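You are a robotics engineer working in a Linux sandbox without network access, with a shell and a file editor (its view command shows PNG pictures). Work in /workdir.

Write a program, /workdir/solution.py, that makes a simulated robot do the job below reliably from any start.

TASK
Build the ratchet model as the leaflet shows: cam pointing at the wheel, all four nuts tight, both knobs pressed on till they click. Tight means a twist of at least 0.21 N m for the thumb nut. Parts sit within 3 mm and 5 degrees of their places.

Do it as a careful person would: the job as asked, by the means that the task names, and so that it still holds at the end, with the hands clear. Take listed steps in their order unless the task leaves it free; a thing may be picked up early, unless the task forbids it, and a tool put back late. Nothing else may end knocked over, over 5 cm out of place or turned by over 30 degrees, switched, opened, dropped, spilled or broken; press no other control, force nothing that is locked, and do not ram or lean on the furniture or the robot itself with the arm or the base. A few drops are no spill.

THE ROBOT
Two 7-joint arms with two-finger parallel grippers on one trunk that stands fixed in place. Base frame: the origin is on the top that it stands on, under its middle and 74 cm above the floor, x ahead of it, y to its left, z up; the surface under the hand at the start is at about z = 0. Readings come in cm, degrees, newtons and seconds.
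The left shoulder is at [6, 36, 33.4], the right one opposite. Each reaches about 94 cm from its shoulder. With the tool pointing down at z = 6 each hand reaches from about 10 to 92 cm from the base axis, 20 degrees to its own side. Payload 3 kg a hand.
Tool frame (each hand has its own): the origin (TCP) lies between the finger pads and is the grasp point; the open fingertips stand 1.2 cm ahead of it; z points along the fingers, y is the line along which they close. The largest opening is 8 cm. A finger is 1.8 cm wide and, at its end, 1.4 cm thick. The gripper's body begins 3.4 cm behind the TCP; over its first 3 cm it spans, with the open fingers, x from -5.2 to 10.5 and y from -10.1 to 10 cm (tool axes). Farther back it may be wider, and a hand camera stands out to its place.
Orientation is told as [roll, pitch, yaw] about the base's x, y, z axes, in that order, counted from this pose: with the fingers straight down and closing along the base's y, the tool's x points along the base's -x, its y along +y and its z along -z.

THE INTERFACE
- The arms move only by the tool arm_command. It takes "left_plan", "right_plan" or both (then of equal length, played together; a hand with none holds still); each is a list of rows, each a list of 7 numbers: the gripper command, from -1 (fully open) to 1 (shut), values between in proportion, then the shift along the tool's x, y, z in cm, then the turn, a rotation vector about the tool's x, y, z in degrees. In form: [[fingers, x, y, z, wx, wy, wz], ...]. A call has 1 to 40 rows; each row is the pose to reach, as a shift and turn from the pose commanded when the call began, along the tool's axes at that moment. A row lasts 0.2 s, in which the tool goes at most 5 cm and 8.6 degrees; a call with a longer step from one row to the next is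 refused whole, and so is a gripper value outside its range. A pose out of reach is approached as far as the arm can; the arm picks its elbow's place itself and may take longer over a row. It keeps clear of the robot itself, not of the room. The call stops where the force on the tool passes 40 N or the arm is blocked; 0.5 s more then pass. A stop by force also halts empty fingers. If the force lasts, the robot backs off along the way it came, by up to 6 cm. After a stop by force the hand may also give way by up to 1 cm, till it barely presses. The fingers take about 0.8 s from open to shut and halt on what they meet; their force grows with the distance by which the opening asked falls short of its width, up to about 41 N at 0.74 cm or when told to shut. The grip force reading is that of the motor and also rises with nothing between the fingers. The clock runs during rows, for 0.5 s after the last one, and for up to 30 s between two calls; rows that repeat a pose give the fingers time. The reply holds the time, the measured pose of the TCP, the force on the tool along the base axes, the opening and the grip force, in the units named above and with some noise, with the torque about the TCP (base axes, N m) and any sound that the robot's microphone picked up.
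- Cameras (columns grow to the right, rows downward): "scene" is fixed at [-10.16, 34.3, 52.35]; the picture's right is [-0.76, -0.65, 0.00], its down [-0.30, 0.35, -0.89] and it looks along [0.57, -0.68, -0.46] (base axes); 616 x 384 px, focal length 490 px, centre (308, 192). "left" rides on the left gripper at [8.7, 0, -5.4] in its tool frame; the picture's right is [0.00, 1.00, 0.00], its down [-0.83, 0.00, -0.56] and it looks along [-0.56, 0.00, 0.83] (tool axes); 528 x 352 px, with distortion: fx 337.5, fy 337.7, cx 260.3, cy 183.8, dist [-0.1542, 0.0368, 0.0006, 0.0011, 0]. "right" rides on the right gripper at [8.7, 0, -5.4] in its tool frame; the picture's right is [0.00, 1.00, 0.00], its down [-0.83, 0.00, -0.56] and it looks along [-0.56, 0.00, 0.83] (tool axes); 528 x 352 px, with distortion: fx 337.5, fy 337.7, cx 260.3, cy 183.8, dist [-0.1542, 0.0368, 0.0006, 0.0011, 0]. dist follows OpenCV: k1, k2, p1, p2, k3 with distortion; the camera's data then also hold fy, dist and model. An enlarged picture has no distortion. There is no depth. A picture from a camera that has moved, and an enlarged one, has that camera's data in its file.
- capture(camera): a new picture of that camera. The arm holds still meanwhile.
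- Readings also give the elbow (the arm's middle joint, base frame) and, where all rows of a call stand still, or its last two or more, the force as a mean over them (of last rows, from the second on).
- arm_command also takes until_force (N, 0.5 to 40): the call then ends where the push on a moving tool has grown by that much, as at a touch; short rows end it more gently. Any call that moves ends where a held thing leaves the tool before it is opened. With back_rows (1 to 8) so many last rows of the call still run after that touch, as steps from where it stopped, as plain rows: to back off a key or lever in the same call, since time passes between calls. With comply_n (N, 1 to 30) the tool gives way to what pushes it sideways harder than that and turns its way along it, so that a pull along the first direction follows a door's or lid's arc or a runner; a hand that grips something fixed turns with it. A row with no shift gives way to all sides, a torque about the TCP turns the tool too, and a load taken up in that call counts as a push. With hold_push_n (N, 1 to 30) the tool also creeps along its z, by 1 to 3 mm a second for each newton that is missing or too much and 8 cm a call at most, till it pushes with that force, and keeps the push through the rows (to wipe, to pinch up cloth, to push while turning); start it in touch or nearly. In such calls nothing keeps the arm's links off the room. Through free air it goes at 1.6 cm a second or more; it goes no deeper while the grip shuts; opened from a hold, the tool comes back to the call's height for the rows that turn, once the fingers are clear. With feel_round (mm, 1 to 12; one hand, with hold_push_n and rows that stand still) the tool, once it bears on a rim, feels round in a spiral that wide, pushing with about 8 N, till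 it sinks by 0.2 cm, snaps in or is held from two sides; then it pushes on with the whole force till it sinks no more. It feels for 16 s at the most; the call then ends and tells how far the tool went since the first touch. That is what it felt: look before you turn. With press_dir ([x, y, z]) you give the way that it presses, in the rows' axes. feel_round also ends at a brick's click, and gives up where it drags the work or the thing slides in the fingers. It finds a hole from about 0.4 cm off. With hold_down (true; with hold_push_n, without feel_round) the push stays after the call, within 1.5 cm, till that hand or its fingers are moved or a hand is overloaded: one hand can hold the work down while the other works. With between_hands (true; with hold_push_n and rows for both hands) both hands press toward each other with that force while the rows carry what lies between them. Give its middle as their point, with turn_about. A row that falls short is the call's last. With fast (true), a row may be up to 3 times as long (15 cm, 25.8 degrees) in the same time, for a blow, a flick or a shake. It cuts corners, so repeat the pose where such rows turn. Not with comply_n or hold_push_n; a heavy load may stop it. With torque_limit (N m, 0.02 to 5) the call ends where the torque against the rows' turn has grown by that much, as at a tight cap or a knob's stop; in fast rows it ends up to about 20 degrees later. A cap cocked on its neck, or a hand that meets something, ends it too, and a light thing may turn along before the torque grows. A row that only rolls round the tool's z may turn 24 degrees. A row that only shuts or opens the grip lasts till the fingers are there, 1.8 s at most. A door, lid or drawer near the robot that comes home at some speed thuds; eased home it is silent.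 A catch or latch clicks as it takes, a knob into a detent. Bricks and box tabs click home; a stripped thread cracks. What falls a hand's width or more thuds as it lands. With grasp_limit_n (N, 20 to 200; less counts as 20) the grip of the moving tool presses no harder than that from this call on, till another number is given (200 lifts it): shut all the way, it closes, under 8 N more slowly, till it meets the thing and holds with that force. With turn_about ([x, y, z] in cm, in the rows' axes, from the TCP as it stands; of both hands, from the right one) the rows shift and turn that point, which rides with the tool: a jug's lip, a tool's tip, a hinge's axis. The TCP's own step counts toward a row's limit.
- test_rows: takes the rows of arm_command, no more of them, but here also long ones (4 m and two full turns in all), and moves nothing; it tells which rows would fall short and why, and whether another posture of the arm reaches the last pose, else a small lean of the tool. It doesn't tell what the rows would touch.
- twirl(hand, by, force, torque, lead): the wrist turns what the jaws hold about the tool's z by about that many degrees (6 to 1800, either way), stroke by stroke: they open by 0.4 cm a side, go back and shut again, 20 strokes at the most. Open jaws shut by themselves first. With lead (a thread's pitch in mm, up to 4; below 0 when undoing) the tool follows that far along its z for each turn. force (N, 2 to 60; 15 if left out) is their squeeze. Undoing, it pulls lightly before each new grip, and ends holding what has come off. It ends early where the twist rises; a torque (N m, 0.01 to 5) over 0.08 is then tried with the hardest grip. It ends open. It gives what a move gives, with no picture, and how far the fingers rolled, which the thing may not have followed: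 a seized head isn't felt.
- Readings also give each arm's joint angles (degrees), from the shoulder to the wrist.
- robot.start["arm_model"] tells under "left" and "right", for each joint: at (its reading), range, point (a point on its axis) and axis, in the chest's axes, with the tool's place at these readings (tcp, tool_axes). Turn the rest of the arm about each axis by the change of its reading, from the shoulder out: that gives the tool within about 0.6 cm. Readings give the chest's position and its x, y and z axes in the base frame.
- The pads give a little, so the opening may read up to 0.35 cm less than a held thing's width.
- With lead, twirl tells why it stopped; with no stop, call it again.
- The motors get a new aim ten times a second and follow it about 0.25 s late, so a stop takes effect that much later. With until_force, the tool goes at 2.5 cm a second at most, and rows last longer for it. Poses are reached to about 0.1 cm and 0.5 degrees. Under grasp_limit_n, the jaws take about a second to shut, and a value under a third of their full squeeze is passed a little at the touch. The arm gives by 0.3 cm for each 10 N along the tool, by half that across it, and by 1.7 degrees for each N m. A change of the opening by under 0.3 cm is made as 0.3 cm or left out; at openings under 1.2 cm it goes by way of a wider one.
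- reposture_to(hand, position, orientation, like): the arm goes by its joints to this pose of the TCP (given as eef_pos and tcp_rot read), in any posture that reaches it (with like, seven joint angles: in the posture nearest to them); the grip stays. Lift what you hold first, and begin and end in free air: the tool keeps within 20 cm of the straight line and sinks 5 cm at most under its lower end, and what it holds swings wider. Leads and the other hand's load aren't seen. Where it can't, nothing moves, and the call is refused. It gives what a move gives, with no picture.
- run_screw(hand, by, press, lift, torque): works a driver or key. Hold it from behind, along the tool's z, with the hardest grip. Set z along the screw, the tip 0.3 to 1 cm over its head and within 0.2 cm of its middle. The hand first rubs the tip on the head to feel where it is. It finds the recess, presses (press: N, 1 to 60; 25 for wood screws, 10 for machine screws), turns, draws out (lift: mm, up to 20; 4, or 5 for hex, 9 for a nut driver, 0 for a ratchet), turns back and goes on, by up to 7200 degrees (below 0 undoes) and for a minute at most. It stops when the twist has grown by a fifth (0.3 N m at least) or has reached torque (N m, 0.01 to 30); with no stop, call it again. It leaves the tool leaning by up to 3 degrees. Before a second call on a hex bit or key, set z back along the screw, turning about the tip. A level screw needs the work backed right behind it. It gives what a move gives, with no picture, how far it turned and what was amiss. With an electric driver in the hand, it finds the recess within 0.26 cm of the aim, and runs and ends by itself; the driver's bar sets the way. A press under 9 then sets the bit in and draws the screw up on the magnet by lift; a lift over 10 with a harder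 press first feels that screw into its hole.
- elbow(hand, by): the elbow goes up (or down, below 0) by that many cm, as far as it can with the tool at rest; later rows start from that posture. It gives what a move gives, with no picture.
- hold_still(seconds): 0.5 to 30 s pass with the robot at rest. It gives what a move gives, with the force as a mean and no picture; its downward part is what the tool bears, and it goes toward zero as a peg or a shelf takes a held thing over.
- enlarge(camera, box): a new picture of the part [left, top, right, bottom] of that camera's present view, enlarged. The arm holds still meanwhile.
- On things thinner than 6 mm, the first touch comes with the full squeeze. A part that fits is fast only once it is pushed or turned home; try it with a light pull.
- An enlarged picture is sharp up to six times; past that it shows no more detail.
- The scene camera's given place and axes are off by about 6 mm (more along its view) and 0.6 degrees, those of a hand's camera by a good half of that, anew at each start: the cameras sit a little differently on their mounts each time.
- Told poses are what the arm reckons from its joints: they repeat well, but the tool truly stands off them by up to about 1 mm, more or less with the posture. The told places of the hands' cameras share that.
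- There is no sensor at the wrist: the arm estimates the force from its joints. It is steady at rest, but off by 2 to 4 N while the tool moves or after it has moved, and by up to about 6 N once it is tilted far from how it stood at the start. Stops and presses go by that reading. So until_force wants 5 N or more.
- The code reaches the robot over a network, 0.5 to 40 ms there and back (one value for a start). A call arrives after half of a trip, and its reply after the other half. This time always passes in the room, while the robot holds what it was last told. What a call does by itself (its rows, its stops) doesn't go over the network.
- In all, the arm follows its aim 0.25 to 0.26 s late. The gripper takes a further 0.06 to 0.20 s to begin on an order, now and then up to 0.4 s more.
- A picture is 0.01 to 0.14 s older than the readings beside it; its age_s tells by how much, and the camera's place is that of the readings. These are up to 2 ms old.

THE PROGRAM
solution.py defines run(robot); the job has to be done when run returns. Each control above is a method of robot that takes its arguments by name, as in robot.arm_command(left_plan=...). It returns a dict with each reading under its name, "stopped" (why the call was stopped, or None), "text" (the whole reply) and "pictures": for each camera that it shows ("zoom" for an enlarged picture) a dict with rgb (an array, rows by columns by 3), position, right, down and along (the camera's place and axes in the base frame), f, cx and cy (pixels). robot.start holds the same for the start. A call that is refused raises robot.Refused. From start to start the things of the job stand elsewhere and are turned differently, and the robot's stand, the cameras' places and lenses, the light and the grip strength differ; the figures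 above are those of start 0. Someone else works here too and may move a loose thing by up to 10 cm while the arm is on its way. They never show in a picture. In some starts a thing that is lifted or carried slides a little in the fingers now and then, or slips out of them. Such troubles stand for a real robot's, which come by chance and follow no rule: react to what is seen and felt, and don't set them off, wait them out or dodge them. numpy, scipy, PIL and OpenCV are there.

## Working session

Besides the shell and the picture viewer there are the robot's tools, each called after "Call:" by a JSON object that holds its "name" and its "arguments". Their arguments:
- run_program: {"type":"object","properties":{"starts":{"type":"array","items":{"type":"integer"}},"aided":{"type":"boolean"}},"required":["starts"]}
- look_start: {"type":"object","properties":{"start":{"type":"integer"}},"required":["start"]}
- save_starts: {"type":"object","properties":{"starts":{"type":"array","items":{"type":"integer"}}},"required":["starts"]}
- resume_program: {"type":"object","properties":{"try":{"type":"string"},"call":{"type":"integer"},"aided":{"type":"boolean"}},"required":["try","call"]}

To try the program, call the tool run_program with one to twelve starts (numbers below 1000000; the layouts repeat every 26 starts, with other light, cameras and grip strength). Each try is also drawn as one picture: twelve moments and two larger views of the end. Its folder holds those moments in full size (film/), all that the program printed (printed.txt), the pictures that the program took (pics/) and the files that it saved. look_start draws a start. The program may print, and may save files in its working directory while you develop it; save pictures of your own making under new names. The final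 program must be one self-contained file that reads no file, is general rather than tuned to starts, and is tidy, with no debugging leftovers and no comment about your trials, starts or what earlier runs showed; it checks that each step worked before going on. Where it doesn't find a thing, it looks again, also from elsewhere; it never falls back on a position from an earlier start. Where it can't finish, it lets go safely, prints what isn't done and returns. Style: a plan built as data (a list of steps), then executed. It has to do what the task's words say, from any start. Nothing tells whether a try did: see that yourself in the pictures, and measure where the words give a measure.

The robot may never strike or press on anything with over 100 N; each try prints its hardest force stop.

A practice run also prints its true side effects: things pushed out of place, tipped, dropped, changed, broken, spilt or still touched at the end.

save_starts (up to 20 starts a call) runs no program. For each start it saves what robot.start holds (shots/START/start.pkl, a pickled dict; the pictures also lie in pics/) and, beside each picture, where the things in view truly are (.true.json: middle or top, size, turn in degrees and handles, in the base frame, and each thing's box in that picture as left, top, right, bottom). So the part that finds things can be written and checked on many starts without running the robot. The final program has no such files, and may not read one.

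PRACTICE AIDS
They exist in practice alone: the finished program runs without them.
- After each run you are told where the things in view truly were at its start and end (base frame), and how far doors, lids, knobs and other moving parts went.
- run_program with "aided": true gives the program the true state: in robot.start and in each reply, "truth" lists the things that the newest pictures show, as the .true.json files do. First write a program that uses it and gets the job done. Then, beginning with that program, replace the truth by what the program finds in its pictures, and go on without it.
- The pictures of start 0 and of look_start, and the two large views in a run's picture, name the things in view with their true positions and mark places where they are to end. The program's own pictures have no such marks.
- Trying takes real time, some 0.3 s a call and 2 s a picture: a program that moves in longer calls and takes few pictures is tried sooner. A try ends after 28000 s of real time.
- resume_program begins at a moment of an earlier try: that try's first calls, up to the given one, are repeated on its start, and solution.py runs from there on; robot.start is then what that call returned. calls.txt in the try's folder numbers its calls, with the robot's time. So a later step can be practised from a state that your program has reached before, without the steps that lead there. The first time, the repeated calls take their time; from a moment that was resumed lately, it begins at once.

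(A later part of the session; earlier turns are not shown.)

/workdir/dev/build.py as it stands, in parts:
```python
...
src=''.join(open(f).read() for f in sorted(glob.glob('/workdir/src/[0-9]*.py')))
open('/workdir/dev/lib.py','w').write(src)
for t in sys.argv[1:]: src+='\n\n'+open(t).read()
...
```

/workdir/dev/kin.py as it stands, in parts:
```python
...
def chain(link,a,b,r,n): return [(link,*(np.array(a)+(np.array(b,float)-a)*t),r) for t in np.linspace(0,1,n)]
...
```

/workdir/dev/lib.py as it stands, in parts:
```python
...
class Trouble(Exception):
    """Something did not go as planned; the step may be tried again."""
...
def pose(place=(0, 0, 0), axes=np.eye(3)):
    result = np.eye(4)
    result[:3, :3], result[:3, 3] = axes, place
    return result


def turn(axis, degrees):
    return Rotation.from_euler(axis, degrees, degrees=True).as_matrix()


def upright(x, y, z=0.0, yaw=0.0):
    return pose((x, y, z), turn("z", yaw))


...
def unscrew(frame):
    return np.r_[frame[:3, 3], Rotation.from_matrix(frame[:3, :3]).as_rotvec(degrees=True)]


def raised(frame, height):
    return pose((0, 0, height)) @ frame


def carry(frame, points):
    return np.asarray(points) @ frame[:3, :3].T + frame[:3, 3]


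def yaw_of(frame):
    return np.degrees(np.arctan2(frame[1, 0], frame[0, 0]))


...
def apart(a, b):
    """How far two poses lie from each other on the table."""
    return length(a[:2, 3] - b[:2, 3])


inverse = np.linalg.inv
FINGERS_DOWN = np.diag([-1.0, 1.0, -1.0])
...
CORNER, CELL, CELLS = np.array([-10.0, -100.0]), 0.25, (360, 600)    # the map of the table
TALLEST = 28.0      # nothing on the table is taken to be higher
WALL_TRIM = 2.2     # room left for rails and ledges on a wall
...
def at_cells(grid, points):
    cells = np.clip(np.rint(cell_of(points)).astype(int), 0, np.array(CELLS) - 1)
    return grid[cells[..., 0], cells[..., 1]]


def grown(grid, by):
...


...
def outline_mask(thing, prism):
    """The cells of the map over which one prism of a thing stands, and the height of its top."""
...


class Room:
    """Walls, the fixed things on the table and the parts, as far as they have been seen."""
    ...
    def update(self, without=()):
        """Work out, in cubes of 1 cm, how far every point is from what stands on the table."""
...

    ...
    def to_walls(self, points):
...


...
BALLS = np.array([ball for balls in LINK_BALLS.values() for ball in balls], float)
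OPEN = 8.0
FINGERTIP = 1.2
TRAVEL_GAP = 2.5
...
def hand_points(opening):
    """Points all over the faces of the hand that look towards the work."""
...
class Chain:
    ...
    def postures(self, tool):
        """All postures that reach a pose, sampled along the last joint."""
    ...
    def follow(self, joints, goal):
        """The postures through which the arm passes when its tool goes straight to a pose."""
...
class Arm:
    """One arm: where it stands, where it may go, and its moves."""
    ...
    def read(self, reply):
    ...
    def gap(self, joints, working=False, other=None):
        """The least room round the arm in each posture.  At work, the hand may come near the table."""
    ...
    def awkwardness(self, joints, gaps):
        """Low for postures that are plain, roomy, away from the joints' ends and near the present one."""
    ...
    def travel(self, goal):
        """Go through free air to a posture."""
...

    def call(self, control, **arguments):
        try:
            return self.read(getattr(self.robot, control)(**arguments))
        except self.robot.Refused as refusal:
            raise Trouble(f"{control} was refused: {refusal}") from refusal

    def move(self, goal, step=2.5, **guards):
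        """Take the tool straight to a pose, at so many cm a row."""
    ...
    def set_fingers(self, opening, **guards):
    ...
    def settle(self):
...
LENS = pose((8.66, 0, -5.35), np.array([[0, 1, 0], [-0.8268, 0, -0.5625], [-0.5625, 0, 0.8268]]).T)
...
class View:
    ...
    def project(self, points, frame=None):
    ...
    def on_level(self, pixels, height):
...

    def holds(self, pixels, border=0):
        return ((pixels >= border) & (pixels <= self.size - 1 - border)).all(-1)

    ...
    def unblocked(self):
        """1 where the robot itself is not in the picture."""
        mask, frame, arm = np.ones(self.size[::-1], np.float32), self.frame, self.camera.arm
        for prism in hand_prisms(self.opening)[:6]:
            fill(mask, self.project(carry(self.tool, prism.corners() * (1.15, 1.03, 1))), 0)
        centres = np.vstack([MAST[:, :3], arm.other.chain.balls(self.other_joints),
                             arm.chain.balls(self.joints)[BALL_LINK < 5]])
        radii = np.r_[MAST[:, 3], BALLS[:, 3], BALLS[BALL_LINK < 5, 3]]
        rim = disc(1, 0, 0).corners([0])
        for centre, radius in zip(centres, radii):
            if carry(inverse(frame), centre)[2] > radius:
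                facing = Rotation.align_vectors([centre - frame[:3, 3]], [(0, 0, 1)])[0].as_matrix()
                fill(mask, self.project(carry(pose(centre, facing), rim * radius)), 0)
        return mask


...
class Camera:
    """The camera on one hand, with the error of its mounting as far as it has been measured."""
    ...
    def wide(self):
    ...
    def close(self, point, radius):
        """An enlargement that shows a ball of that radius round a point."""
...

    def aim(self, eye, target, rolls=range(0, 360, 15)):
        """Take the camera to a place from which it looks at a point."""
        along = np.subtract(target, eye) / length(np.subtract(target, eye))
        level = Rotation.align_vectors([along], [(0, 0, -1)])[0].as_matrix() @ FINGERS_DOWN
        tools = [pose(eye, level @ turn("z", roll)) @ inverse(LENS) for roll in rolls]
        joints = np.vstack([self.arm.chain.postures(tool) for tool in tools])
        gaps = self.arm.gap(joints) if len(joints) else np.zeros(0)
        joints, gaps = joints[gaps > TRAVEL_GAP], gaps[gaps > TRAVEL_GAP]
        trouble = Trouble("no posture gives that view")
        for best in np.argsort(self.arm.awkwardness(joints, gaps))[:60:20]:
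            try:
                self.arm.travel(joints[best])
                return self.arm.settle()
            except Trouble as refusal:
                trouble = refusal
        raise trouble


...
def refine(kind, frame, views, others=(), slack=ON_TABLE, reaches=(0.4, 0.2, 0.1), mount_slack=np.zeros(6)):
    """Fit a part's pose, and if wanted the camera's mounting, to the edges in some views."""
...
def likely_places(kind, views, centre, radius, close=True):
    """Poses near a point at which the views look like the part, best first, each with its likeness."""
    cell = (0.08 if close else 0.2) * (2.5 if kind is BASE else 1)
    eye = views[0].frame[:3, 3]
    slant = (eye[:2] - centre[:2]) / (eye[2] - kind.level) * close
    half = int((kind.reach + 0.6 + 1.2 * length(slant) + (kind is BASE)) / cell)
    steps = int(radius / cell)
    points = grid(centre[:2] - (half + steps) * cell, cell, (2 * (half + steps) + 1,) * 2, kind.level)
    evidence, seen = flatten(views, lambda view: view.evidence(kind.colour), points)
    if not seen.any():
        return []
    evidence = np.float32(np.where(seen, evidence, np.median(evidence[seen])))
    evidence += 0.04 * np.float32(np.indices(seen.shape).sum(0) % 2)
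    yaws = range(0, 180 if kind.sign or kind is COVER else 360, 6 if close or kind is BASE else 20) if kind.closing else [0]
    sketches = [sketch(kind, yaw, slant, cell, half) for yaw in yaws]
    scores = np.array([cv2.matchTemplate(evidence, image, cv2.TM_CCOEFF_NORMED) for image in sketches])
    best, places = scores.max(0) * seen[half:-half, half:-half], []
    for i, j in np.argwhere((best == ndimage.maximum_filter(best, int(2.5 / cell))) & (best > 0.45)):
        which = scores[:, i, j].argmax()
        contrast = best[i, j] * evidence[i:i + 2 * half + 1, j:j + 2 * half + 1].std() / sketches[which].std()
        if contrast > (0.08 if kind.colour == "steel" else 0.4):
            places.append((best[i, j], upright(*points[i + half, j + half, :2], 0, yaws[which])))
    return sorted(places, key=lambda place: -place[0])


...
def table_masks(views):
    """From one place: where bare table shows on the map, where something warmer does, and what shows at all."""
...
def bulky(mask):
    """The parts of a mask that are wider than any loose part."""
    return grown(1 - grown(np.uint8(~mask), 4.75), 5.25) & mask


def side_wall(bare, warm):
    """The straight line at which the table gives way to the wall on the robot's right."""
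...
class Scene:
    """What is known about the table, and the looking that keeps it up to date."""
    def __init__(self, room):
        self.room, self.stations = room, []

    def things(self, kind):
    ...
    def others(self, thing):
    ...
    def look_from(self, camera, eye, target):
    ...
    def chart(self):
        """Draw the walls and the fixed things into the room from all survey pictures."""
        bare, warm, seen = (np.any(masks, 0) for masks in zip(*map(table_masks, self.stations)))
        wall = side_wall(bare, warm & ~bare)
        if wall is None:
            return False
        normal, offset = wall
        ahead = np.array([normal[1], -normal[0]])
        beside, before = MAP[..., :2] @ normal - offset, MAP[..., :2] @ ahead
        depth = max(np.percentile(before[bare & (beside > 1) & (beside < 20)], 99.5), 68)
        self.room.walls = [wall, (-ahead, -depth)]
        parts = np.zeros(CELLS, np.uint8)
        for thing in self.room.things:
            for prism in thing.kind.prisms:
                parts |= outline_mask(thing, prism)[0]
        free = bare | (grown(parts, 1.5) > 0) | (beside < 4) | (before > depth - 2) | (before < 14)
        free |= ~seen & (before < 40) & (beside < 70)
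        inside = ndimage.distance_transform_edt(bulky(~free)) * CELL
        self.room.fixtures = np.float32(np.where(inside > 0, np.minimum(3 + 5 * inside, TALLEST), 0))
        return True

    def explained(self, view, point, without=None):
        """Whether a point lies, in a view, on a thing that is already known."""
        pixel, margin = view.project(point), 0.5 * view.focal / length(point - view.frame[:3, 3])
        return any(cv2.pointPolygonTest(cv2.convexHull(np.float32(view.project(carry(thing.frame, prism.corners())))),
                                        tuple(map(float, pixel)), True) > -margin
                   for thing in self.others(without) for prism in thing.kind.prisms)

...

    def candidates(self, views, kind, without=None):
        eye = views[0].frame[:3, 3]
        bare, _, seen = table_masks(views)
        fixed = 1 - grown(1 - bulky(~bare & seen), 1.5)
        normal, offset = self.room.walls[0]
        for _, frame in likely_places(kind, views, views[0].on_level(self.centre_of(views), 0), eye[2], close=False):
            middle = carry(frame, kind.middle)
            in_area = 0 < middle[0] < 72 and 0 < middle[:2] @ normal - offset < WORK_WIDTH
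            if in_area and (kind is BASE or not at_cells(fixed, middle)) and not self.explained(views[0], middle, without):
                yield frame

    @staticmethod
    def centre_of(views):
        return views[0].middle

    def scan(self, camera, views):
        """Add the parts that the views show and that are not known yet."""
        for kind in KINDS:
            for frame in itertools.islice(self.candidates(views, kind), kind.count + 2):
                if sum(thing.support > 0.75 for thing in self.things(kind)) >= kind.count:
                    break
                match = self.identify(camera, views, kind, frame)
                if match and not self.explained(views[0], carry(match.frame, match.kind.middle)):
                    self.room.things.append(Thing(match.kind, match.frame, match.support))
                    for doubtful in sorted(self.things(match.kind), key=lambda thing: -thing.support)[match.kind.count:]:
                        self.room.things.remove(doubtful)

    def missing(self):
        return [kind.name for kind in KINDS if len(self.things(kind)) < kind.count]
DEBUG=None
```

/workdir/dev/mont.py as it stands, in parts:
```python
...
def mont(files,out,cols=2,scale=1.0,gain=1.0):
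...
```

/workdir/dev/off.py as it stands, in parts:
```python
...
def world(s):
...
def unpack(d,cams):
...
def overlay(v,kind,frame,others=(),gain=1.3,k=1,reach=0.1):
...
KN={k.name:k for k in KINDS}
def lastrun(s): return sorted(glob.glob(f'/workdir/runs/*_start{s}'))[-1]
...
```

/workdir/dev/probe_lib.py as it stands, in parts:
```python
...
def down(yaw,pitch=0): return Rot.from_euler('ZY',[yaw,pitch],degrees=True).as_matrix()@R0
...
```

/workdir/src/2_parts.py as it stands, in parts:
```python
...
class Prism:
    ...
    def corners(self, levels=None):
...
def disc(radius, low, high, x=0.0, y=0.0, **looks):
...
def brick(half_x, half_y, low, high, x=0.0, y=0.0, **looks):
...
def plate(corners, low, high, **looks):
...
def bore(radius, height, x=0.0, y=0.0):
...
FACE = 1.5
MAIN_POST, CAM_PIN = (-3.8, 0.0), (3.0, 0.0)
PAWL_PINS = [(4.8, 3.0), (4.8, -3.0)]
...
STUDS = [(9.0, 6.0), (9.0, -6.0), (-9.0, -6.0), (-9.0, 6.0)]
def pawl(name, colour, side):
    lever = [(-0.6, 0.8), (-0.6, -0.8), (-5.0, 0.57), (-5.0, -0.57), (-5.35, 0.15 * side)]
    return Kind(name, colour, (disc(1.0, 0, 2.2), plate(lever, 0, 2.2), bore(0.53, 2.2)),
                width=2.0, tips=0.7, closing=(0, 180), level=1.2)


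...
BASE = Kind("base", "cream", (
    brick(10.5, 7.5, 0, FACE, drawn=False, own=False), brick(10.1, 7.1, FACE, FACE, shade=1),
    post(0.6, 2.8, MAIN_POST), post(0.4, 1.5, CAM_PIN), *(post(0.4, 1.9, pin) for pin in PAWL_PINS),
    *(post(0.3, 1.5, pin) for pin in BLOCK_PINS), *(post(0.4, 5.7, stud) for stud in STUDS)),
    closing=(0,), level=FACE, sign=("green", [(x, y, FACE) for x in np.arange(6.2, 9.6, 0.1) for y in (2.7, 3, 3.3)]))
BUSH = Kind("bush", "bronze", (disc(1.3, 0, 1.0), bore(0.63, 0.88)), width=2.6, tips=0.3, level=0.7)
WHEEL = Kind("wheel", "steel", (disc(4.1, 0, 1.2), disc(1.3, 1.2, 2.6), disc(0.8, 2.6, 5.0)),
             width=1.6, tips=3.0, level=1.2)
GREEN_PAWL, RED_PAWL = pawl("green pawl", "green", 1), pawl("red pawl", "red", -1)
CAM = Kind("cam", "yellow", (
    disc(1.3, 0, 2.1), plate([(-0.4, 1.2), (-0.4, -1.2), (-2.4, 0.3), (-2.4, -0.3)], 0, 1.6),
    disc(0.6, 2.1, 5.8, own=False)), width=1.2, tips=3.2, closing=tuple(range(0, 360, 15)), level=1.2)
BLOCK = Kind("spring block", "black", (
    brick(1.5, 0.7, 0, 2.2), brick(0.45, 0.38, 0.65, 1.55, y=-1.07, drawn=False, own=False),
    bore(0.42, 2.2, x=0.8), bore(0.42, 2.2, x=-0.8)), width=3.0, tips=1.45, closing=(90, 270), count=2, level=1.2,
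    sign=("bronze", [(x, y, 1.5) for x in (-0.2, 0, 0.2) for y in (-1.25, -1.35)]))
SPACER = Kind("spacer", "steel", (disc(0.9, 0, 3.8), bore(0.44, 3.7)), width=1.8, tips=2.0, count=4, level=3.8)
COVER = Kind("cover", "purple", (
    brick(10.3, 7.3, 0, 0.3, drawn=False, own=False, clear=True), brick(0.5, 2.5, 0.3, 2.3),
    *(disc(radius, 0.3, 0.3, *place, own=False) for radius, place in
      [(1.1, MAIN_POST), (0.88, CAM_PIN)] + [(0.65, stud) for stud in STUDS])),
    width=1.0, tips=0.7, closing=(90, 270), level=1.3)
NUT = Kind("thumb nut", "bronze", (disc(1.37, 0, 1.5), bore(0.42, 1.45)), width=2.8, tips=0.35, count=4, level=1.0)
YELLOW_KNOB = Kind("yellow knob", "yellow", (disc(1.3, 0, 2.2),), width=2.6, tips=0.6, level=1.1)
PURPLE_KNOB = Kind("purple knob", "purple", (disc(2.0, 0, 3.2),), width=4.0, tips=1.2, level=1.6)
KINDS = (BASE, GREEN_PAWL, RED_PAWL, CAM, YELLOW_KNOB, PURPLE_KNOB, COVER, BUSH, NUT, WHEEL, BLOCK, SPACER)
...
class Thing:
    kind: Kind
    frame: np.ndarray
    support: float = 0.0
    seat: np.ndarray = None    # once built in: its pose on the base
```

View /workdir/v/a.png

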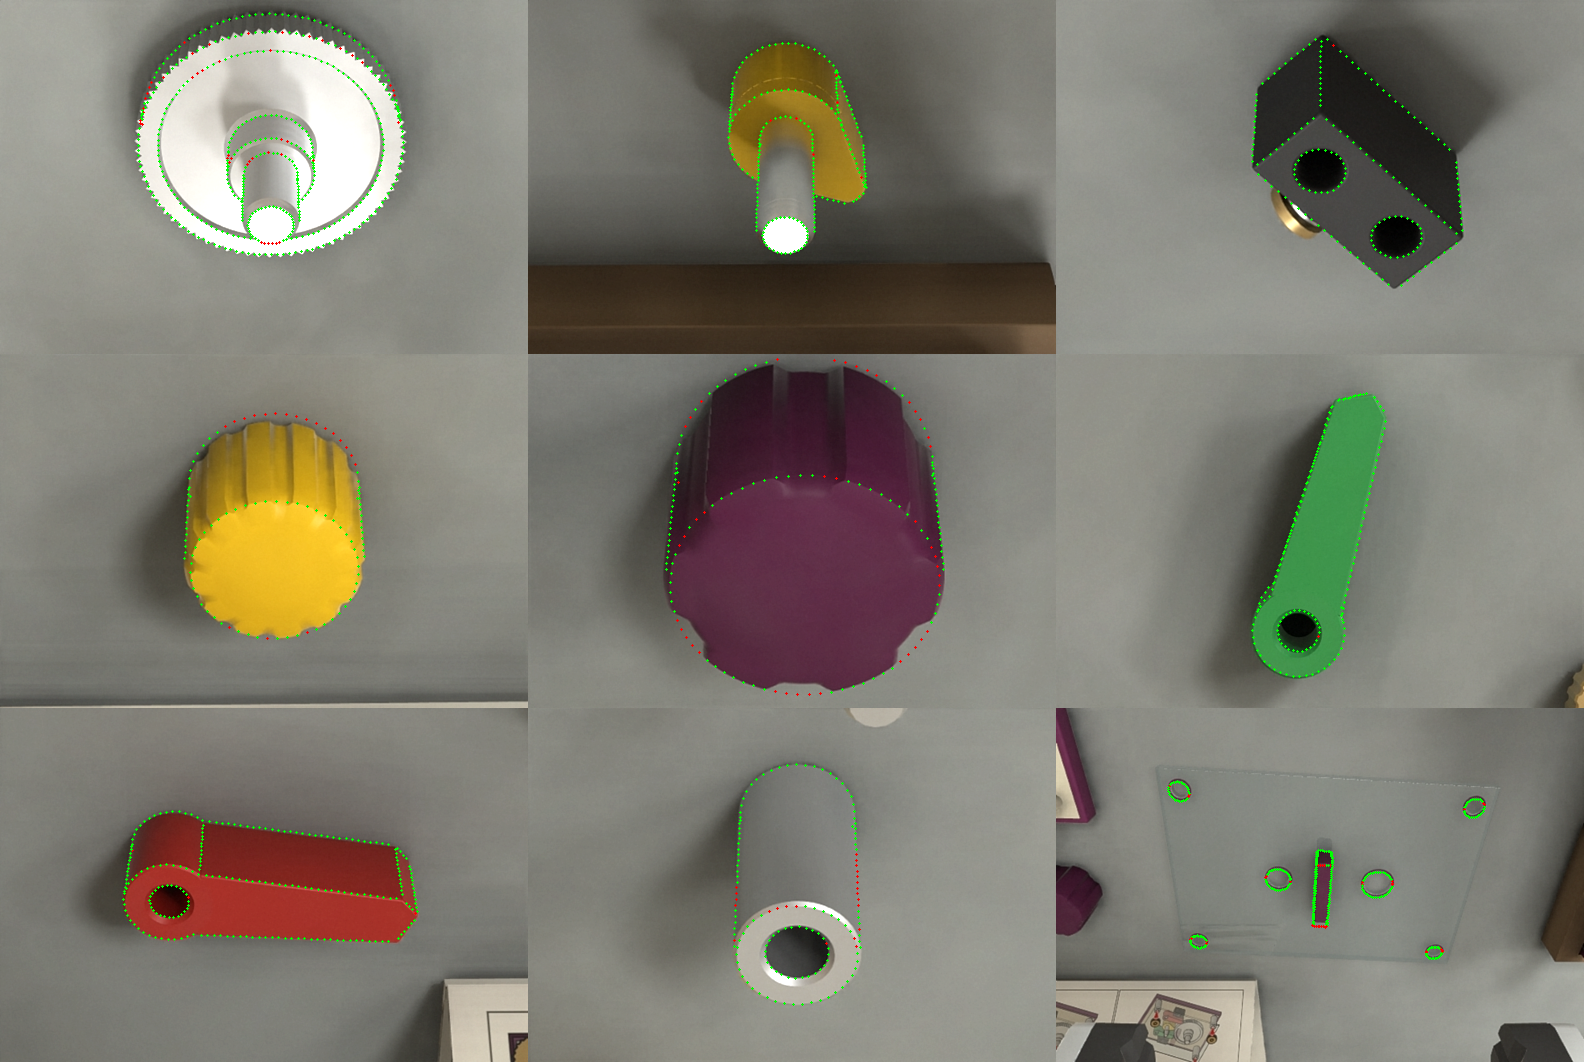

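```bash
cd /workdir && python3 - <<'E'
s=open('src/2_parts.py').read()
s=s.replace("lever = [(-0.6, 0.8), (-0.6, -0.8), (-5.0, 0.57), (-5.0, -0.57), (-5.35, 0.15 * side)]","lever = [(-0.6, 0.8), (-0.6, -0.8), (-5.0, 0.57), (-5.0, -0.57), (-5.38, 0.15 * side)]")
s=s.replace("(disc(1.0, 0, 2.2), plate(lever, 0, 2.2), bore(0.53, 2.2))","(disc(0.98, 0, 2.18), plate(lever, 0, 2.18), bore(0.44, 2.13))")
s=s.replace("""(disc(4.1, 0, 1.2), disc(1.3, 1.2, 2.6), disc(0.8, 2.6, 5.0)),""","""(
    disc(4.08, 0, 1.2), disc(1.3, 1.2, 2.5), disc(0.8, 2.5, 5.0, chamfer=0.15), disc(3.47, 1.2, 1.2, own=False)),""")
s=s.replace("""             width=1.6, tips=3.0""","""    width=1.6, tips=3.0""")
s=s.replace("disc(1.3, 0, 2.1), plate([(-0.4, 1.2), (-0.4, -1.2), (-2.4, 0.3), (-2.4, -0.3)], 0, 1.6),","disc(1.29, 0, 2.14), plate([(-0.4, 1.24), (-0.4, -1.24), (-2.33, 0.27), (-2.33, -0.27)], 0, 2.14),")
s=s.replace("disc(0.6, 2.1, 5.8, own=False))","disc(0.6, 2.14, 5.78, chamfer=0.14, own=False))")
s=s.replace("brick(1.5, 0.7, 0, 2.2)","brick(1.48, 0.68, 0, 2.18)").replace("bore(0.42, 2.2, x=0.8), bore(0.42, 2.2, x=-0.8)","bore(0.37, 2.18, x=0.8), bore(0.37, 2.18, x=-0.8)")
s=s.replace("(disc(0.9, 0, 3.8), bore(0.44, 3.7))","(disc(0.88, 0, 3.76, chamfer=0.02), bore(0.44, 3.69))")
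s=s.replace("[(1.1, MAIN_POST), (0.88, CAM_PIN)] + [(0.65, stud)","[(1.06, MAIN_POST), (0.86, CAM_PIN)] + [(0.62, stud)")
s=s.replace("(disc(1.3, 0, 2.2),)","(disc(1.26, 0, 2.2, chamfer=0.07),)").replace("(disc(2.0, 0, 3.2),)","(disc(1.96, 0, 3.16, chamfer=0.06),)")
s=s.replace("    support: float = 0.0\n    seat","    support: float = 0.0       # how well it matched when it was found\n    seat")
open('src/2_parts.py','w').write(s)

s=open('src/4_arm.py').read()
s=s.replace('''    def call(self, control''','''    def go(self, tools):
        """Go through free air to whichever of some tool poses suits the arm best."""
        joints = np.vstack([self.chain.postures(tool) for tool in tools])
        gaps = self.gap(joints) if len(joints) else np.zeros(0)
        joints, gaps = joints[gaps > TRAVEL_GAP], gaps[gaps > TRAVEL_GAP]
        trouble = Trouble("out of reach")
        for best in np.argsort(self.awkwardness(joints, gaps))[:60:20]:
            try:
                self.travel(joints[best])
                return self.settle()
            except Trouble as refusal:
                trouble = refusal
        raise trouble

    def call(self, control''')
open('src/4_arm.py','w').write(s)
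s=open('src/5_views.py').read()
a=s.index("        tools = [pose(eye")
s=s[:a]+"        self.arm.go([pose(eye, level @ turn(\"z\", roll)) @ inverse(LENS) for roll in range(0, 360, 15)])\n"
s=s.replace("def aim(self, eye, target, rolls=range(0, 360, 15)):","def aim(self, eye, target):")
s=s.replace("prism.corners() * (1.15, 1.03, 1))), 0)","prism.corners() * (1.1, 1, 1))), 0)")
s=s.replace('''    def holds(self''','''    def aimed_at(self):
        """Where the camera's axis meets the table."""
        return self.on_level(self.middle, 0)

    def holds(self''')
open('src/5_views.py','w').write(s)

s=open('src/7_scene.py').read()
s=s.replace('''    return grown(1 - grown(np.uint8(~mask), 4.75), 5.25) & mask''','''    return grown(1 - grown(np.uint8(~mask), 6), 6)''')
a=s.index("        parts = np.zeros(CELLS"); b=s.index("    def explained")
s=s[:a]+'''        free = bare | self.footprints() | (beside < 4) | (before > depth + 1) | (before < 14)
        free |= ~seen & (before < 40) & (beside < 70)
        cores = bulky(~free) | np.any([bulky(seen & ~bare & ~self.footprints() & (beside > 4))
                                       for bare, _, seen in map(table_masks, self.stations)], 0)
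        fixed = grown(1 - grown(np.uint8(free), 1.5), 1.5) & grown(cores, 3)
        fixed = np.maximum.accumulate(fixed, axis=0)    # what lies behind a fixed thing may be overhung by it
        inside = ndimage.distance_transform_edt(fixed) * CELL
        self.room.fixtures = np.float32(np.where(fixed, np.minimum(3 + 5 * inside, TALLEST), 0))
        return True

    def footprints(self):
        mask = np.zeros(CELLS, np.uint8)
        for thing in self.room.things:
            for prism in thing.kind.prisms:
                mask |= outline_mask(thing, prism)[0]
        return grown(mask, 1.5) > 0

'''+s[b:]
s=s.replace('''        eye = views[0].frame[:3, 3]
        bare, _, seen = table_masks(views)
        fixed = 1 - grown(1 - bulky(~bare & seen), 1.5)
''','''        fixed = 1 - grown(1 - bulky(blocked & ~self.footprints()), 1.5)
''')
s=s.replace("def candidates(self, views, kind, without=None):","def candidates(self, views, blocked, kind, without=None):")
s=s.replace("views[0].on_level(self.centre_of(views), 0), eye[2], close=False)","views[0].aimed_at(), views[0].frame[2, 3], close=False)")
s=s.replace('''    @staticmethod
    def centre_of(views):
        return views[0].middle

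''','')
s=s.replace('''        for kind in KINDS:
            for frame in itertools.islice(self.candidates(views, kind), kind.count + 2):
                if sum(thing.support > 0.75 for thing in self.things(kind)) >= kind.count:
                    break
''','''        bare, _, seen = table_masks(views)
        for kind in (kind for kind in KINDS if not self.sure_of(kind)):
            for frame in itertools.islice(self.candidates(views, seen & ~bare, kind), kind.count + 2):
                if self.sure_of(kind):
                    break
''')
s=s.replace('''                    self.room.things.append(Thing(match.kind, match.frame, match.support))
''','''                    thing = Thing(match.kind, match.frame, match.support)
                    self.sightings.append((thing, views[0], views[0].project(carry(thing.frame, thing.kind.middle))))
                    self.room.things.append(thing)
''')
s=s.replace("self.room, self.stations = room, []","self.room, self.stations, self.sightings = room, [], []")
s=s.replace('''    def missing(self):''','''    def sure_of(self, kind):
        return sum(thing.support > 0.7 for thing in self.things(kind)) >= kind.count

    def calibrate(self, camera):
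        """Measure how the camera sits on its hand, from pictures of the base taken all round."""
        base, views = self.things(BASE)[0], []
        for yaw, height in zip(range(-135, 180, 45), itertools.cycle((14, 22))):
            back = (height + 4) * np.tan(np.radians(32)) - LENS[0, 3]
            try:
                camera.arm.go([upright(*base.frame[:2, 3], height, yaw + spare) @ pose((-back, 0, 0), FINGERS_DOWN)
                               for spare in (0, 15, -15)])
                views.append(camera.wide())
            except Trouble:
                continue
        if len(views) < 3:
            raise Trouble("too few views of the base")
        match = refine(BASE, base.frame, views, self.others(base), (1, 1, 0.03, 0, 0, 5), (1.2, 0.7, 0.4, 0.2, 0.1),
                       mount_slack=np.full(6, 0.4))
        if DEBUG: DEBUG('calibrate', views, BASE, base.frame, [match])
        if match.support < 0.7:
            camera.mount = np.zeros(6)
            raise Trouble("the base is not where it was")
        for thing, view, pixel in self.sightings:
            shift = view.on_level(pixel, thing.kind.level) - carry(thing.frame, thing.kind.middle)
            thing.frame = pose(shift) @ thing.frame
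        base.frame, camera.calibrated, self.sightings = match.frame, True, []

    def missing(self):''')
s=s.replace("\nDEBUG=None\n","\n")
open('src/7_scene.py','w').write(s)
E
cat > src/8_job.py <<'E'


# ---------------------------------------------------------------- taking and placing

CARRY_HEIGHT = 10.5    # of a part's underside above its place: clear of the studs and shafts
LEANS = (0, 12, -12, 24, 36, 48)
IN_HAND = (0.15, 0.15, 0.05, 0, 0, 2)


@dataclass
class Approach:
    """A pose at which the hand works, and the posture above it from which the arm goes straight down."""
    tool: np.ndarray
    hover: np.ndarray
    opening: float
    cost: float


def grip_for(kind, yaw, lean):
    """The tool's pose in a part's frame: leaning about the closing line, with the fingertips at their height."""
    depth = FINGERTIP * np.cos(np.radians(lean)) + 0.9 * abs(np.sin(np.radians(lean)))
    return upright(0, 0, kind.tips + depth, yaw) @ pose(axes=turn("y", lean) @ FINGERS_DOWN)


def turned_round(kind, frame):
    """The poses that are as good as this one for a part of this kind."""
    return [frame] if kind.closing else [frame @ upright(0, 0, 0, yaw) for yaw in range(0, 360, 15)]


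class Planner:
    """Finds ways for a hand to come down on a pose."""

    def __init__(self, room, without):
        heights = room.heights(without)
        self.room, self.near, self.wide = room, grown(heights, 0.25), grown(heights, 0.9)

    def hand_cost(self, tool, opening):
        """0 where the hand has room, more where it is cramped, None where it does not fit."""
        points = carry(tool, hand_points(opening))
        wall = self.room.to_walls(points).min()
        if wall < 0.7 or (points[:, 2] - at_cells(self.near, points)).min() < 0.15:
            return None
        return 10.0 * (wall < 2) + 10.0 * ((points[:, 2] - at_cells(self.wide, points)).min() < 0.15)

    def approaches(self, arm, tools, openings, lift):
        """Ways to reach any of some (tool pose, cost) pairs, cheapest first."""
        options = []
        for tool, cost in tools:
            fits = [(extra + 4 * rank, opening) for rank, opening in enumerate(openings)
                    if (extra := self.hand_cost(tool, opening)) is not None]
            joints = arm.chain.postures(tool) if fits else []
            if len(joints):
                gaps = arm.gap(joints, working=True, other=arm.other.rest)
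                costs = np.where(gaps > 0.8, arm.awkwardness(joints, gaps), np.inf)
                options += [(cost + min(fits)[0] + costs[k], tool, joints[k], min(fits)[1])
                            for k in np.argsort(costs)[:12:4] if costs[k] < np.inf]
        for cost, tool, joints, opening in sorted(options, key=lambda option: option[0]):
            path = arm.chain.follow(joints, raised(tool, lift))
            if (path is not None and arm.gap(path, working=True, other=arm.other.rest).min() > 0.6
                    and arm.gap(path[-1], other=arm.other.rest) > 0.6):
                yield Approach(tool, path[-1], opening, cost)


def pick_openings(kind):
    return [min(kind.width + spare, OPEN) for spare in (1.6, 0.8)]


def place_openings(kind):
    return [kind.width + 0.7]


class Builder:
    """Carries out the steps of the plan."""

    def __init__(self, robot):
        self.room = Room()
        self.scene = Scene(self.room)
        self.arms = [Arm(robot, side, self.room) for side in ("right", "left")]
        self.arms[0].other, self.arms[1].other = self.arms[::-1]
        for arm in self.arms:
            arm.camera = Camera(arm)

    @property
    def base(self):
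        return self.scene.things(BASE)[0]

    def clear_up(self):
        """Take both hands from wherever they start to their resting places, high over the table."""
        balls = np.vstack([arm.chain.balls(arm.joints) for arm in self.arms])
        radii = np.tile(BALLS[:, 3], 2) + WALL_TRIM + 1
        near_walls = [(np.array([0.0, 1.0]), -52.0), (np.array([-1.0, 0.0]), -72.0)]
        self.room.walls = [(normal, min(offset, (balls[:, :2] @ normal - radii).min())) for normal, offset in near_walls]
        for arm in self.arms[::-1]:
            if arm.tool[2, 3] < TALLEST + 6:
                arm.move(raised(arm.tool, TALLEST + 6 - arm.tool[2, 3]), until_force=15)
            arm.travel(arm.rest)
        self.room.walls = near_walls

    def survey(self):
        self.clear_up()
        scene, camera = self.scene, self.arms[0].camera
        views = scene.look_from(camera, (34, -36, 52), (36, -46, 0))
        self.room.walls[0] = side_wall(*table_masks(views)[:2])
        scene.scan(camera, views)
        wall = self.room.walls[0][1]
        for x, y, target_x, target_y in ((32, 42, 34, 40), (34, 70, 36, 70), (22, 55, 14, 55), (26, 18, 18, 14),
                                         (52, 15, 56, 11)):
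            try:
                scene.scan(camera, scene.look_from(camera, (x, wall + y, 48), (target_x, wall + target_y, 0)))
            except Trouble:
                continue
        scene.chart()
        self.room.update()
        scene.calibrate(camera)
        scene.chart()
        self.room.update()
        print("missing", scene.missing(), camera.mount.round(2))

    def use(self, arm):
        """Make an arm the working one."""
        arm.other.travel(arm.other.rest)
        if not arm.camera.calibrated:
            self.scene.look_from(arm.camera, (34, -8, 50), (34, -12, 0))
            self.scene.calibrate(arm.camera)

    def choose_grasp(self, thing, goal):
        """Ways to take a thing such that the same hold can put it at a goal, best first."""
        kind = thing.kind
        self.room.update([thing])
        planner = Planner(self.room, [thing])
        for arm, lean in sorted(itertools.product(self.arms, LEANS), key=lambda pair: abs(pair[1]) + 20 * (pair[0].side == "left")):
            found = []
            for yaw in kind.closing or (0,):
                grip = grip_for(kind, yaw, lean)
                takes = list(itertools.islice(planner.approaches(
                    arm, [(frame @ grip, 0) for frame in turned_round(kind, thing.frame)], pick_openings(kind), CARRY_HEIGHT), 4))
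                put = next(planner.approaches(arm, [(frame @ grip, 0) for frame in turned_round(kind, goal)],
                                              place_openings(kind), CARRY_HEIGHT - goal[2, 3]), None) if takes else None
                found += [(take.cost + put.cost + 40 * (yaw == 0 and len(kind.closing) == 2), take) for take in takes if put]
            for _, take in sorted(found, key=lambda pair: pair[0]):
                yield arm, take

    def measure(self, arm, thing):
        """Look closely at a loose thing from above and note where it is."""
        kind, middle = thing.kind, carry(thing.frame, thing.kind.middle)
        views = [arm.camera.close(middle, min(kind.reach + 1.2, 6))] + [arm.camera.wide() for _ in range(kind is COVER)]
        match = refine(kind, thing.frame, views, self.scene.others(thing))
        if DEBUG: DEBUG('hover', views, kind, thing.frame, [match])
        if match.support < 0.55:
            raise Trouble(f"the {kind.name} is not where it was")
        thing.frame = match.frame
        return views

    def take(self, arm, thing, approach):
        kind, grip = thing.kind, inverse(thing.frame) @ approach.tool
        self.use(arm)
        self.room.update()
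        arm.travel(approach.hover)
        arm.set_fingers(OPEN)
        views = self.measure(arm, thing)
        if not kind.closing:
            thing.frame = pose(thing.frame[:3, 3], (approach.tool @ inverse(grip))[:3, :3])
        arm.set_fingers(approach.opening)
        arm.move(raised(thing.frame @ grip, CARRY_HEIGHT - 3))
        reply = arm.move(thing.frame @ grip, until_force=10)
        if reply["stopped"]:
            raise Trouble(f"the fingers met something beside the {kind.name}")
        views.append(arm.camera.close(carry(thing.frame, kind.middle), kind.reach + 0.6))
        match = refine(kind, thing.frame, views, self.scene.others(thing), (0.2, 0.2, 0.1, 0, 0, 2), (0.2, 0.1))
        if DEBUG: DEBUG('grasp', views, kind, thing.frame, [match])
        thing.frame = match.frame
        arm.move(thing.frame @ grip)
        arm.set_fingers(0)
        print(" ", kind.name, arm.side, "width", arm.width, "cost %.0f" % approach.cost, "support %.2f" % match.support, "z %.2f" % match.frame[2, 3])
        if abs(arm.width - kind.width + 0.1) > 0.35:
            raise Trouble(f"the fingers did not close on the {kind.name}")
        arm.load, arm.grip = thing, inverse(arm.tool) @ thing.frame
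        arm.move(raised(arm.tool, CARRY_HEIGHT))
        self.room.update([thing])
        self.check_hold(arm)

    def check_hold(self, arm):
        """See how the thing sits in the fingers."""
        thing = arm.load
        views = [arm.camera.close(carry(thing.frame, thing.kind.middle), thing.kind.reach + 0.6)]
        match = refine(thing.kind, thing.frame, views, slack=IN_HAND, reaches=(0.3, 0.15, 0.1))
        if DEBUG: DEBUG('hold', views, thing.kind, thing.frame, [match])
        print("   hold", unscrew(inverse(thing.frame) @ match.frame)[[0, 1, 2, 5]].round(2), "%.2f" % match.support)
        arm.grip, thing.frame = inverse(arm.tool) @ match.frame, match.frame

    def measure_base(self, arm, views):
        base = self.base
        match = refine(BASE, base.frame, views, self.scene.others(base), (0.5, 0.5, 0.08, 0.1, 0.1, 2))
        if DEBUG: DEBUG('base', views, BASE, base.frame, [match])
        print("   base", unscrew(inverse(base.frame) @ match.frame).round(2), "%.2f %.2f" % (match.support, match.shown))
        if match.support < 0.6:
            raise Trouble("the base is not where it was")
        base.frame = upright(*match.frame[:3, 3], yaw_of(match.frame))
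        for thing in self.room.things:
            if thing.seat is not None:
                thing.frame = base.frame @ thing.seat

    def bring(self, arm, step):
        """Carry the held thing to just above what it goes onto; returns its pose on the base when home."""
        thing = arm.load
        seats = turned_round(thing.kind, step.seat)
        planner = Planner(self.room, [thing])
        tools = [(self.base.frame @ seat @ inverse(arm.grip), 0) for seat in seats]
        tools = [(tool, 3 * (tool[:2, 0] @ (self.base.frame[:2, 3] - tool[:2, 3]))) for tool, _ in tools]
        approach = next(planner.approaches(arm, tools, place_openings(thing.kind), CARRY_HEIGHT - step.seat[2, 3]), None)
        seat = inverse(self.base.frame) @ approach.tool @ arm.grip
        arm.travel(approach.hover)
        arm.settle()
        self.check_hold(arm)
        views = [arm.camera.wide()]
        self.measure_base(arm, views)
        arm.move(raised(self.base.frame @ seat, CARRY_HEIGHT - 1.5 - seat[2, 3]) @ inverse(arm.grip))
        arm.move(raised(self.base.frame @ seat, step.entry + 0.7 - seat[2, 3]) @ inverse(arm.grip), until_force=10)
        self.check_hold(arm)
        views.append(arm.camera.wide())
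        self.measure_base(arm, views)
        arm.move(raised(self.base.frame @ seat, step.entry + 0.3 - seat[2, 3]) @ inverse(arm.grip), step=0.3)
        return seat

    def let_go(self, arm, seat):
        thing = arm.load
        arm.load, thing.seat, thing.frame = None, seat, self.base.frame @ seat
        arm.set_fingers(place_openings(thing.kind)[0])
        arm.move(raised(arm.tool, CARRY_HEIGHT + 1 - seat[2, 3]))
        arm.set_fingers(OPEN)
        views = [arm.camera.close(carry(thing.frame, thing.kind.middle), min(thing.kind.reach + 1, 6))]
        self.measure_base(arm, [arm.camera.wide()])
        match = refine(thing.kind, thing.frame, views, self.scene.others(thing), (0.05, 0.05, 0.5, 0, 0, 10))
        if DEBUG: DEBUG('placed', views, thing.kind, thing.frame, [match])
        print("   placed", unscrew(inverse(thing.frame) @ match.frame)[[0, 1, 2, 5]].round(2), "%.2f" % match.support)

    def slide_on(self, arm, step):
        seat = self.bring(arm, step)
        reply = arm.move(raised(self.base.frame @ seat, -0.3) @ inverse(arm.grip), step=0.3, until_force=7)
        print("   down", unscrew(inverse(self.base.frame @ seat) @ arm.load.frame)[:3].round(2), arm.force, reply["stopped"])
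        self.let_go(arm, seat)

    def screw_on(self, arm, step):
        raise Trouble("not yet")

    def press_on(self, arm, step):
        raise Trouble("not yet")

    def build_in(self, step):
        thing = next(thing for thing in self.scene.things(step.kind) if thing.seat is None)
        arm, approach = next(self.choose_grasp(thing, self.base.frame @ step.seat))
        self.take(arm, thing, approach)
        step.method(self, arm, step)


# ---------------------------------------------------------------- the plan

@dataclass
class Step:
    kind: Kind
    seat: np.ndarray    # the part's pose on the base when it is home
    entry: float        # height of the top of what it goes onto
    method: object


STUD_TOP, COVER_TOP = FACE + 5.7, FACE + 4.1
PLAN = [
    Step(BUSH, upright(*MAIN_POST, FACE), FACE + 2.8, Builder.slide_on),
    Step(WHEEL, upright(*MAIN_POST, FACE + 1.0), FACE + 2.8, Builder.slide_on),
    Step(GREEN_PAWL, upright(*PAWL_PINS[0], FACE), FACE + 2.2, Builder.slide_on),
    Step(RED_PAWL, upright(*PAWL_PINS[1], FACE), FACE + 2.2, Builder.slide_on),
    Step(CAM, upright(*CAM_PIN, FACE), FACE + 2.2, Builder.slide_on),
    Step(BLOCK, upright(1.8, 5.2, FACE), FACE + 1.6, Builder.slide_on),
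    Step(BLOCK, upright(1.8, -5.2, FACE, 180), FACE + 1.6, Builder.slide_on),
    *(Step(SPACER, upright(*stud, FACE), STUD_TOP, Builder.slide_on) for stud in STUDS),
    Step(COVER, upright(0, 0, FACE + 3.8), FACE + 6.0, Builder.slide_on),
    *(Step(NUT, upright(*stud, COVER_TOP), STUD_TOP, Builder.screw_on) for stud in STUDS),
    Step(YELLOW_KNOB, upright(*CAM_PIN, COVER_TOP + 0.2), FACE + 5.8, Builder.press_on),
    Step(PURPLE_KNOB, upright(*MAIN_POST, COVER_TOP + 0.2), FACE + 6.0, Builder.press_on),
]
E
cat > dev/tail_log.py <<'E'
import pickle,time,traceback
def pack(v):
    return dict(png=cv2.imencode('.png',v.rgb)[1],tool=v.tool,opening=v.opening,joints=v.joints,other=v.other_joints,focal=v.focal,middle=v.middle,side=v.camera.arm.side,mount=v.camera.mount.copy(),tint=v.camera.tint)
LOG=[]; B=None
def DEBUG(tag,views,kind,frame,matches):
    LOG.append(dict(tag=tag,views=[pack(v) for v in (views[:1] if tag=='identify' else views)],kind=kind.name,frame=frame,things=[(t.kind.name,t.frame) for t in B.room.things],matches=[(m.kind.name,m.frame,m.support,m.shown,m.score) for m in matches if m]))
def state(B):
    return dict(things=[(t.kind.name,t.frame,t.support,t.seat) for t in B.room.things],walls=B.room.walls,fixtures=B.room.fixtures,cams=[(a.camera.mount,a.camera.tint,a.camera.calibrated) for a in B.arms])
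def dump():
    pickle.dump([[pack(v) for v in g] for g in B.scene.stations],open('survey.pkl','wb'))
    pickle.dump(dict(log=LOG,**state(B)),open('log.pkl','wb'))
E
cat > dev/tail_a.py <<'E'
def run(robot):
    global B
    B=Builder(robot); t=time.time()
    try:
        B.survey(); print('%.0fs'%(time.time()-t))
        for step in PLAN[:12]:
            B.build_in(step)
    except Exception: print(traceback.format_exc()[-600:])
    print('%.0fs'%(time.time()-t)); dump()
E
sed -i 's/for name,fr,sup in D\[.things.\]/for name,fr,*_ in D["things"]/' dev/off.py
python3 dev/build.py dev/tail_log.py dev/tail_a.py; echo "DEBUG=None" >> dev/lib.py; sed -i "s#open('/workdir/dev/lib.py','w').write(src)#open('/workdir/dev/lib.py','w').write(src+'DEBUG=None\\\\n')#" dev/build.py; python3 -c "import solution"
```

```text
(no output)
```

Call:
{"name": "run_program", "arguments": {"starts": [7]}}

```text
start 7: the program ran to its end; ended at 83 s after 104 calls; force stops 0; side effects: none; picture: runs/013_start7/film.png
truly, at the start (base frame, cm): ratchet model base middle [30.5, -10.0, 3.7], turned -91.0 degrees; wide bronze bush middle [20.0, -26.0, 0.5], turned 1.0 degrees; toothed ratchet wheel middle [18.9, 9.6, 2.5], turned -116.0 degrees; green model pawl middle [32.1, -34.5, 1.1], turned -17.0 degrees; red model pawl middle [49.4, -37.2, 1.1], turned -95.0 degrees; yellow selector cam middle [27.6, 26.4, 2.9], turned -44.0 degrees; black spring block middle [17.6, -3.6, 1.1], turned -136.0 degrees; black spring block middle [11.6, -15.3, 1.1], turned 71.0 degrees; cover spacer middle [39.8, -40.1, 1.9], turned -46.0 degrees; cover spacer middle [42.2, -20.1, 1.9], turned -131.0 degrees; cover spacer middle [43.3, -9.1, 1.9], turned -157.0 degrees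; cover spacer middle [26.8, -25.6, 1.9], turned -16.0 degrees; clear model cover middle [43.0, 14.5, 1.2], turned -94.0 degrees; thumb nut middle [43.9, -30.0, 0.8], turned -27.0 degrees; thumb nut middle [24.8, -34.6, 0.8], turned -146.0 degrees; thumb nut middle [36.3, -27.6, 0.8], turned 66.0 degrees
truly, at the end (base frame, cm): ratchet model base middle [30.5, -10.0, 3.7], turned -91.0 degrees; wide bronze bush middle [20.0, -26.0, 0.5], turned 1.0 degrees; toothed ratchet wheel middle [18.9, 9.6, 2.5], turned -116.0 degrees; green model pawl middle [32.1, -34.5, 1.1], turned -17.0 degrees; red model pawl middle [49.4, -37.2, 1.1], turned -95.0 degrees; yellow selector cam middle [27.6, 26.4, 2.9], turned -44.0 degrees; black spring block middle [17.6, -3.6, 1.1], turned -136.0 degrees; black spring block middle [11.6, -15.3, 1.1], turned 71.0 degrees; cover spacer middle [43.3, -9.1, 1.9], turned -157.0 degrees; cover spacer middle [26.8, -25.6, 1.9], turned -16.0 degrees; clear model cover middle [43.0, 14.5, 1.2], turned -94.0 degrees; thumb nut middle [24.8, -34.6, 0.8], turned -146.0 degrees; thumb nut middle [36.3, -27.6, 0.8], turned 66.0 degrees; big purple knob middle [43.9, -3.2, 1.6], turned -62.0 degrees; small yellow knob middle [48.9, -23.8, 1.1], turned -65.0 degrees; model leaflet middle [62.4, -12.0, 13.3], turned -90.0 degrees
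missing [] [-0.   -0.05  0.1  -0.09 -0.27  0.13]
49s
  bush right width 0.0 cost 28 support 0.95 z -0.41
Traceback (most recent call last):
  File "solution.py", line 1334, in run
    B.build_in(step)
    ~~~~~~~~~~^^^^^^
  File "solution.py", line 1284, in build_in
    self.take(arm, thing, approach)
    ~~~~~~~~~^^^^^^^^^^^^^^^^^^^^^^
  File "solution.py", line 1208, in take
    raise Trouble(f"the fingers did not close on the {kind.name}")
<run_path>.Trouble: the fingers did not close on the bush

54s
```

```bash
cd /workdir && wc -l src/*.py | tail -9 && cat >> dev/off.py <<'E'
def loadlog(s):
    D=pickle.load(open((s if isinstance(s,str) else lastrun(s))+'/log.pkl','rb')); return D
def logviews(l,s=0):
    room,cams=world(s); vs=[unpack(d,cams) for d in l['views']]
    vs[0].camera.mount=l['views'][0]['mount'].copy(); vs[0].camera.tint=l['views'][0]['tint']; return vs
def logover(l,i=-1,gain=1.3):
    vs=logviews(l); m=max(l['matches'],key=lambda m:m[4]) if l['matches'] else (l['kind'],l['frame'],0,0)
    oth=[Thing(KN[n],f) for n,f in l['things'] if not (n==m[0] and apart(f,m[1])<1.5)]
    im=overlay(vs[i],KN[m[0]],m[1],oth,gain); cv2.putText(im,'%s %s %.2f'%(l['tag'],m[0],m[2]),(3,14),0,.5,(0,255,255),1); return im
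E
python3 - <<'E'
import sys; sys.path.insert(0,'/workdir/dev')
from off import *
D=loadlog(7); L=[l for l in D['log'] if l['tag']!='identify']
print([(l['tag'],len(l['views']),l['matches'][0][1][:3,3],l['matches'][0][2]) for l in L])
ims=[logover(L[0],i) for i in range(0,len(L[0]['views']),2)]+[logover(L[1]),logover(L[2],0),logover(L[2])]
mont(ims,'/workdir/v/a.png',3,.8)
E
tail -12 runs/013_start7/calls.txt | cut -c1-260
```

```text
   76 src/1_basics.py
  117 src/2_parts.py
   72 src/3_room.py
  278 src/4_arm.py
  128 src/5_views.py
  199 src/6_fitting.py
  162 src/7_scene.py
  280 src/8_job.py
 1312 total
[('calibrate', 7, array([ 30.35, -10.06,   0.13]), np.float64(0.9811965811965812)), ('hover', 1, array([ 19.98, -26.  ,   0.  ]), np.float64(0.926829268292683)), ('grasp', 2, array([ 19.98, -25.81,  -0.41]), np.float64(0.9475806451612904))]
93 69.5 s hold_still
94 69.5 s enlarge
95 72.0 s reposture_to
96 76.5 s reposture_to
97 77.5 s arm_command
98 77.5 s enlarge
99 79.1 s arm_command
100 79.9 s arm_command
101 80.6 s arm_command
102 80.7 s enlarge
103 81.5 s arm_command
104 82.8 s arm_command
```

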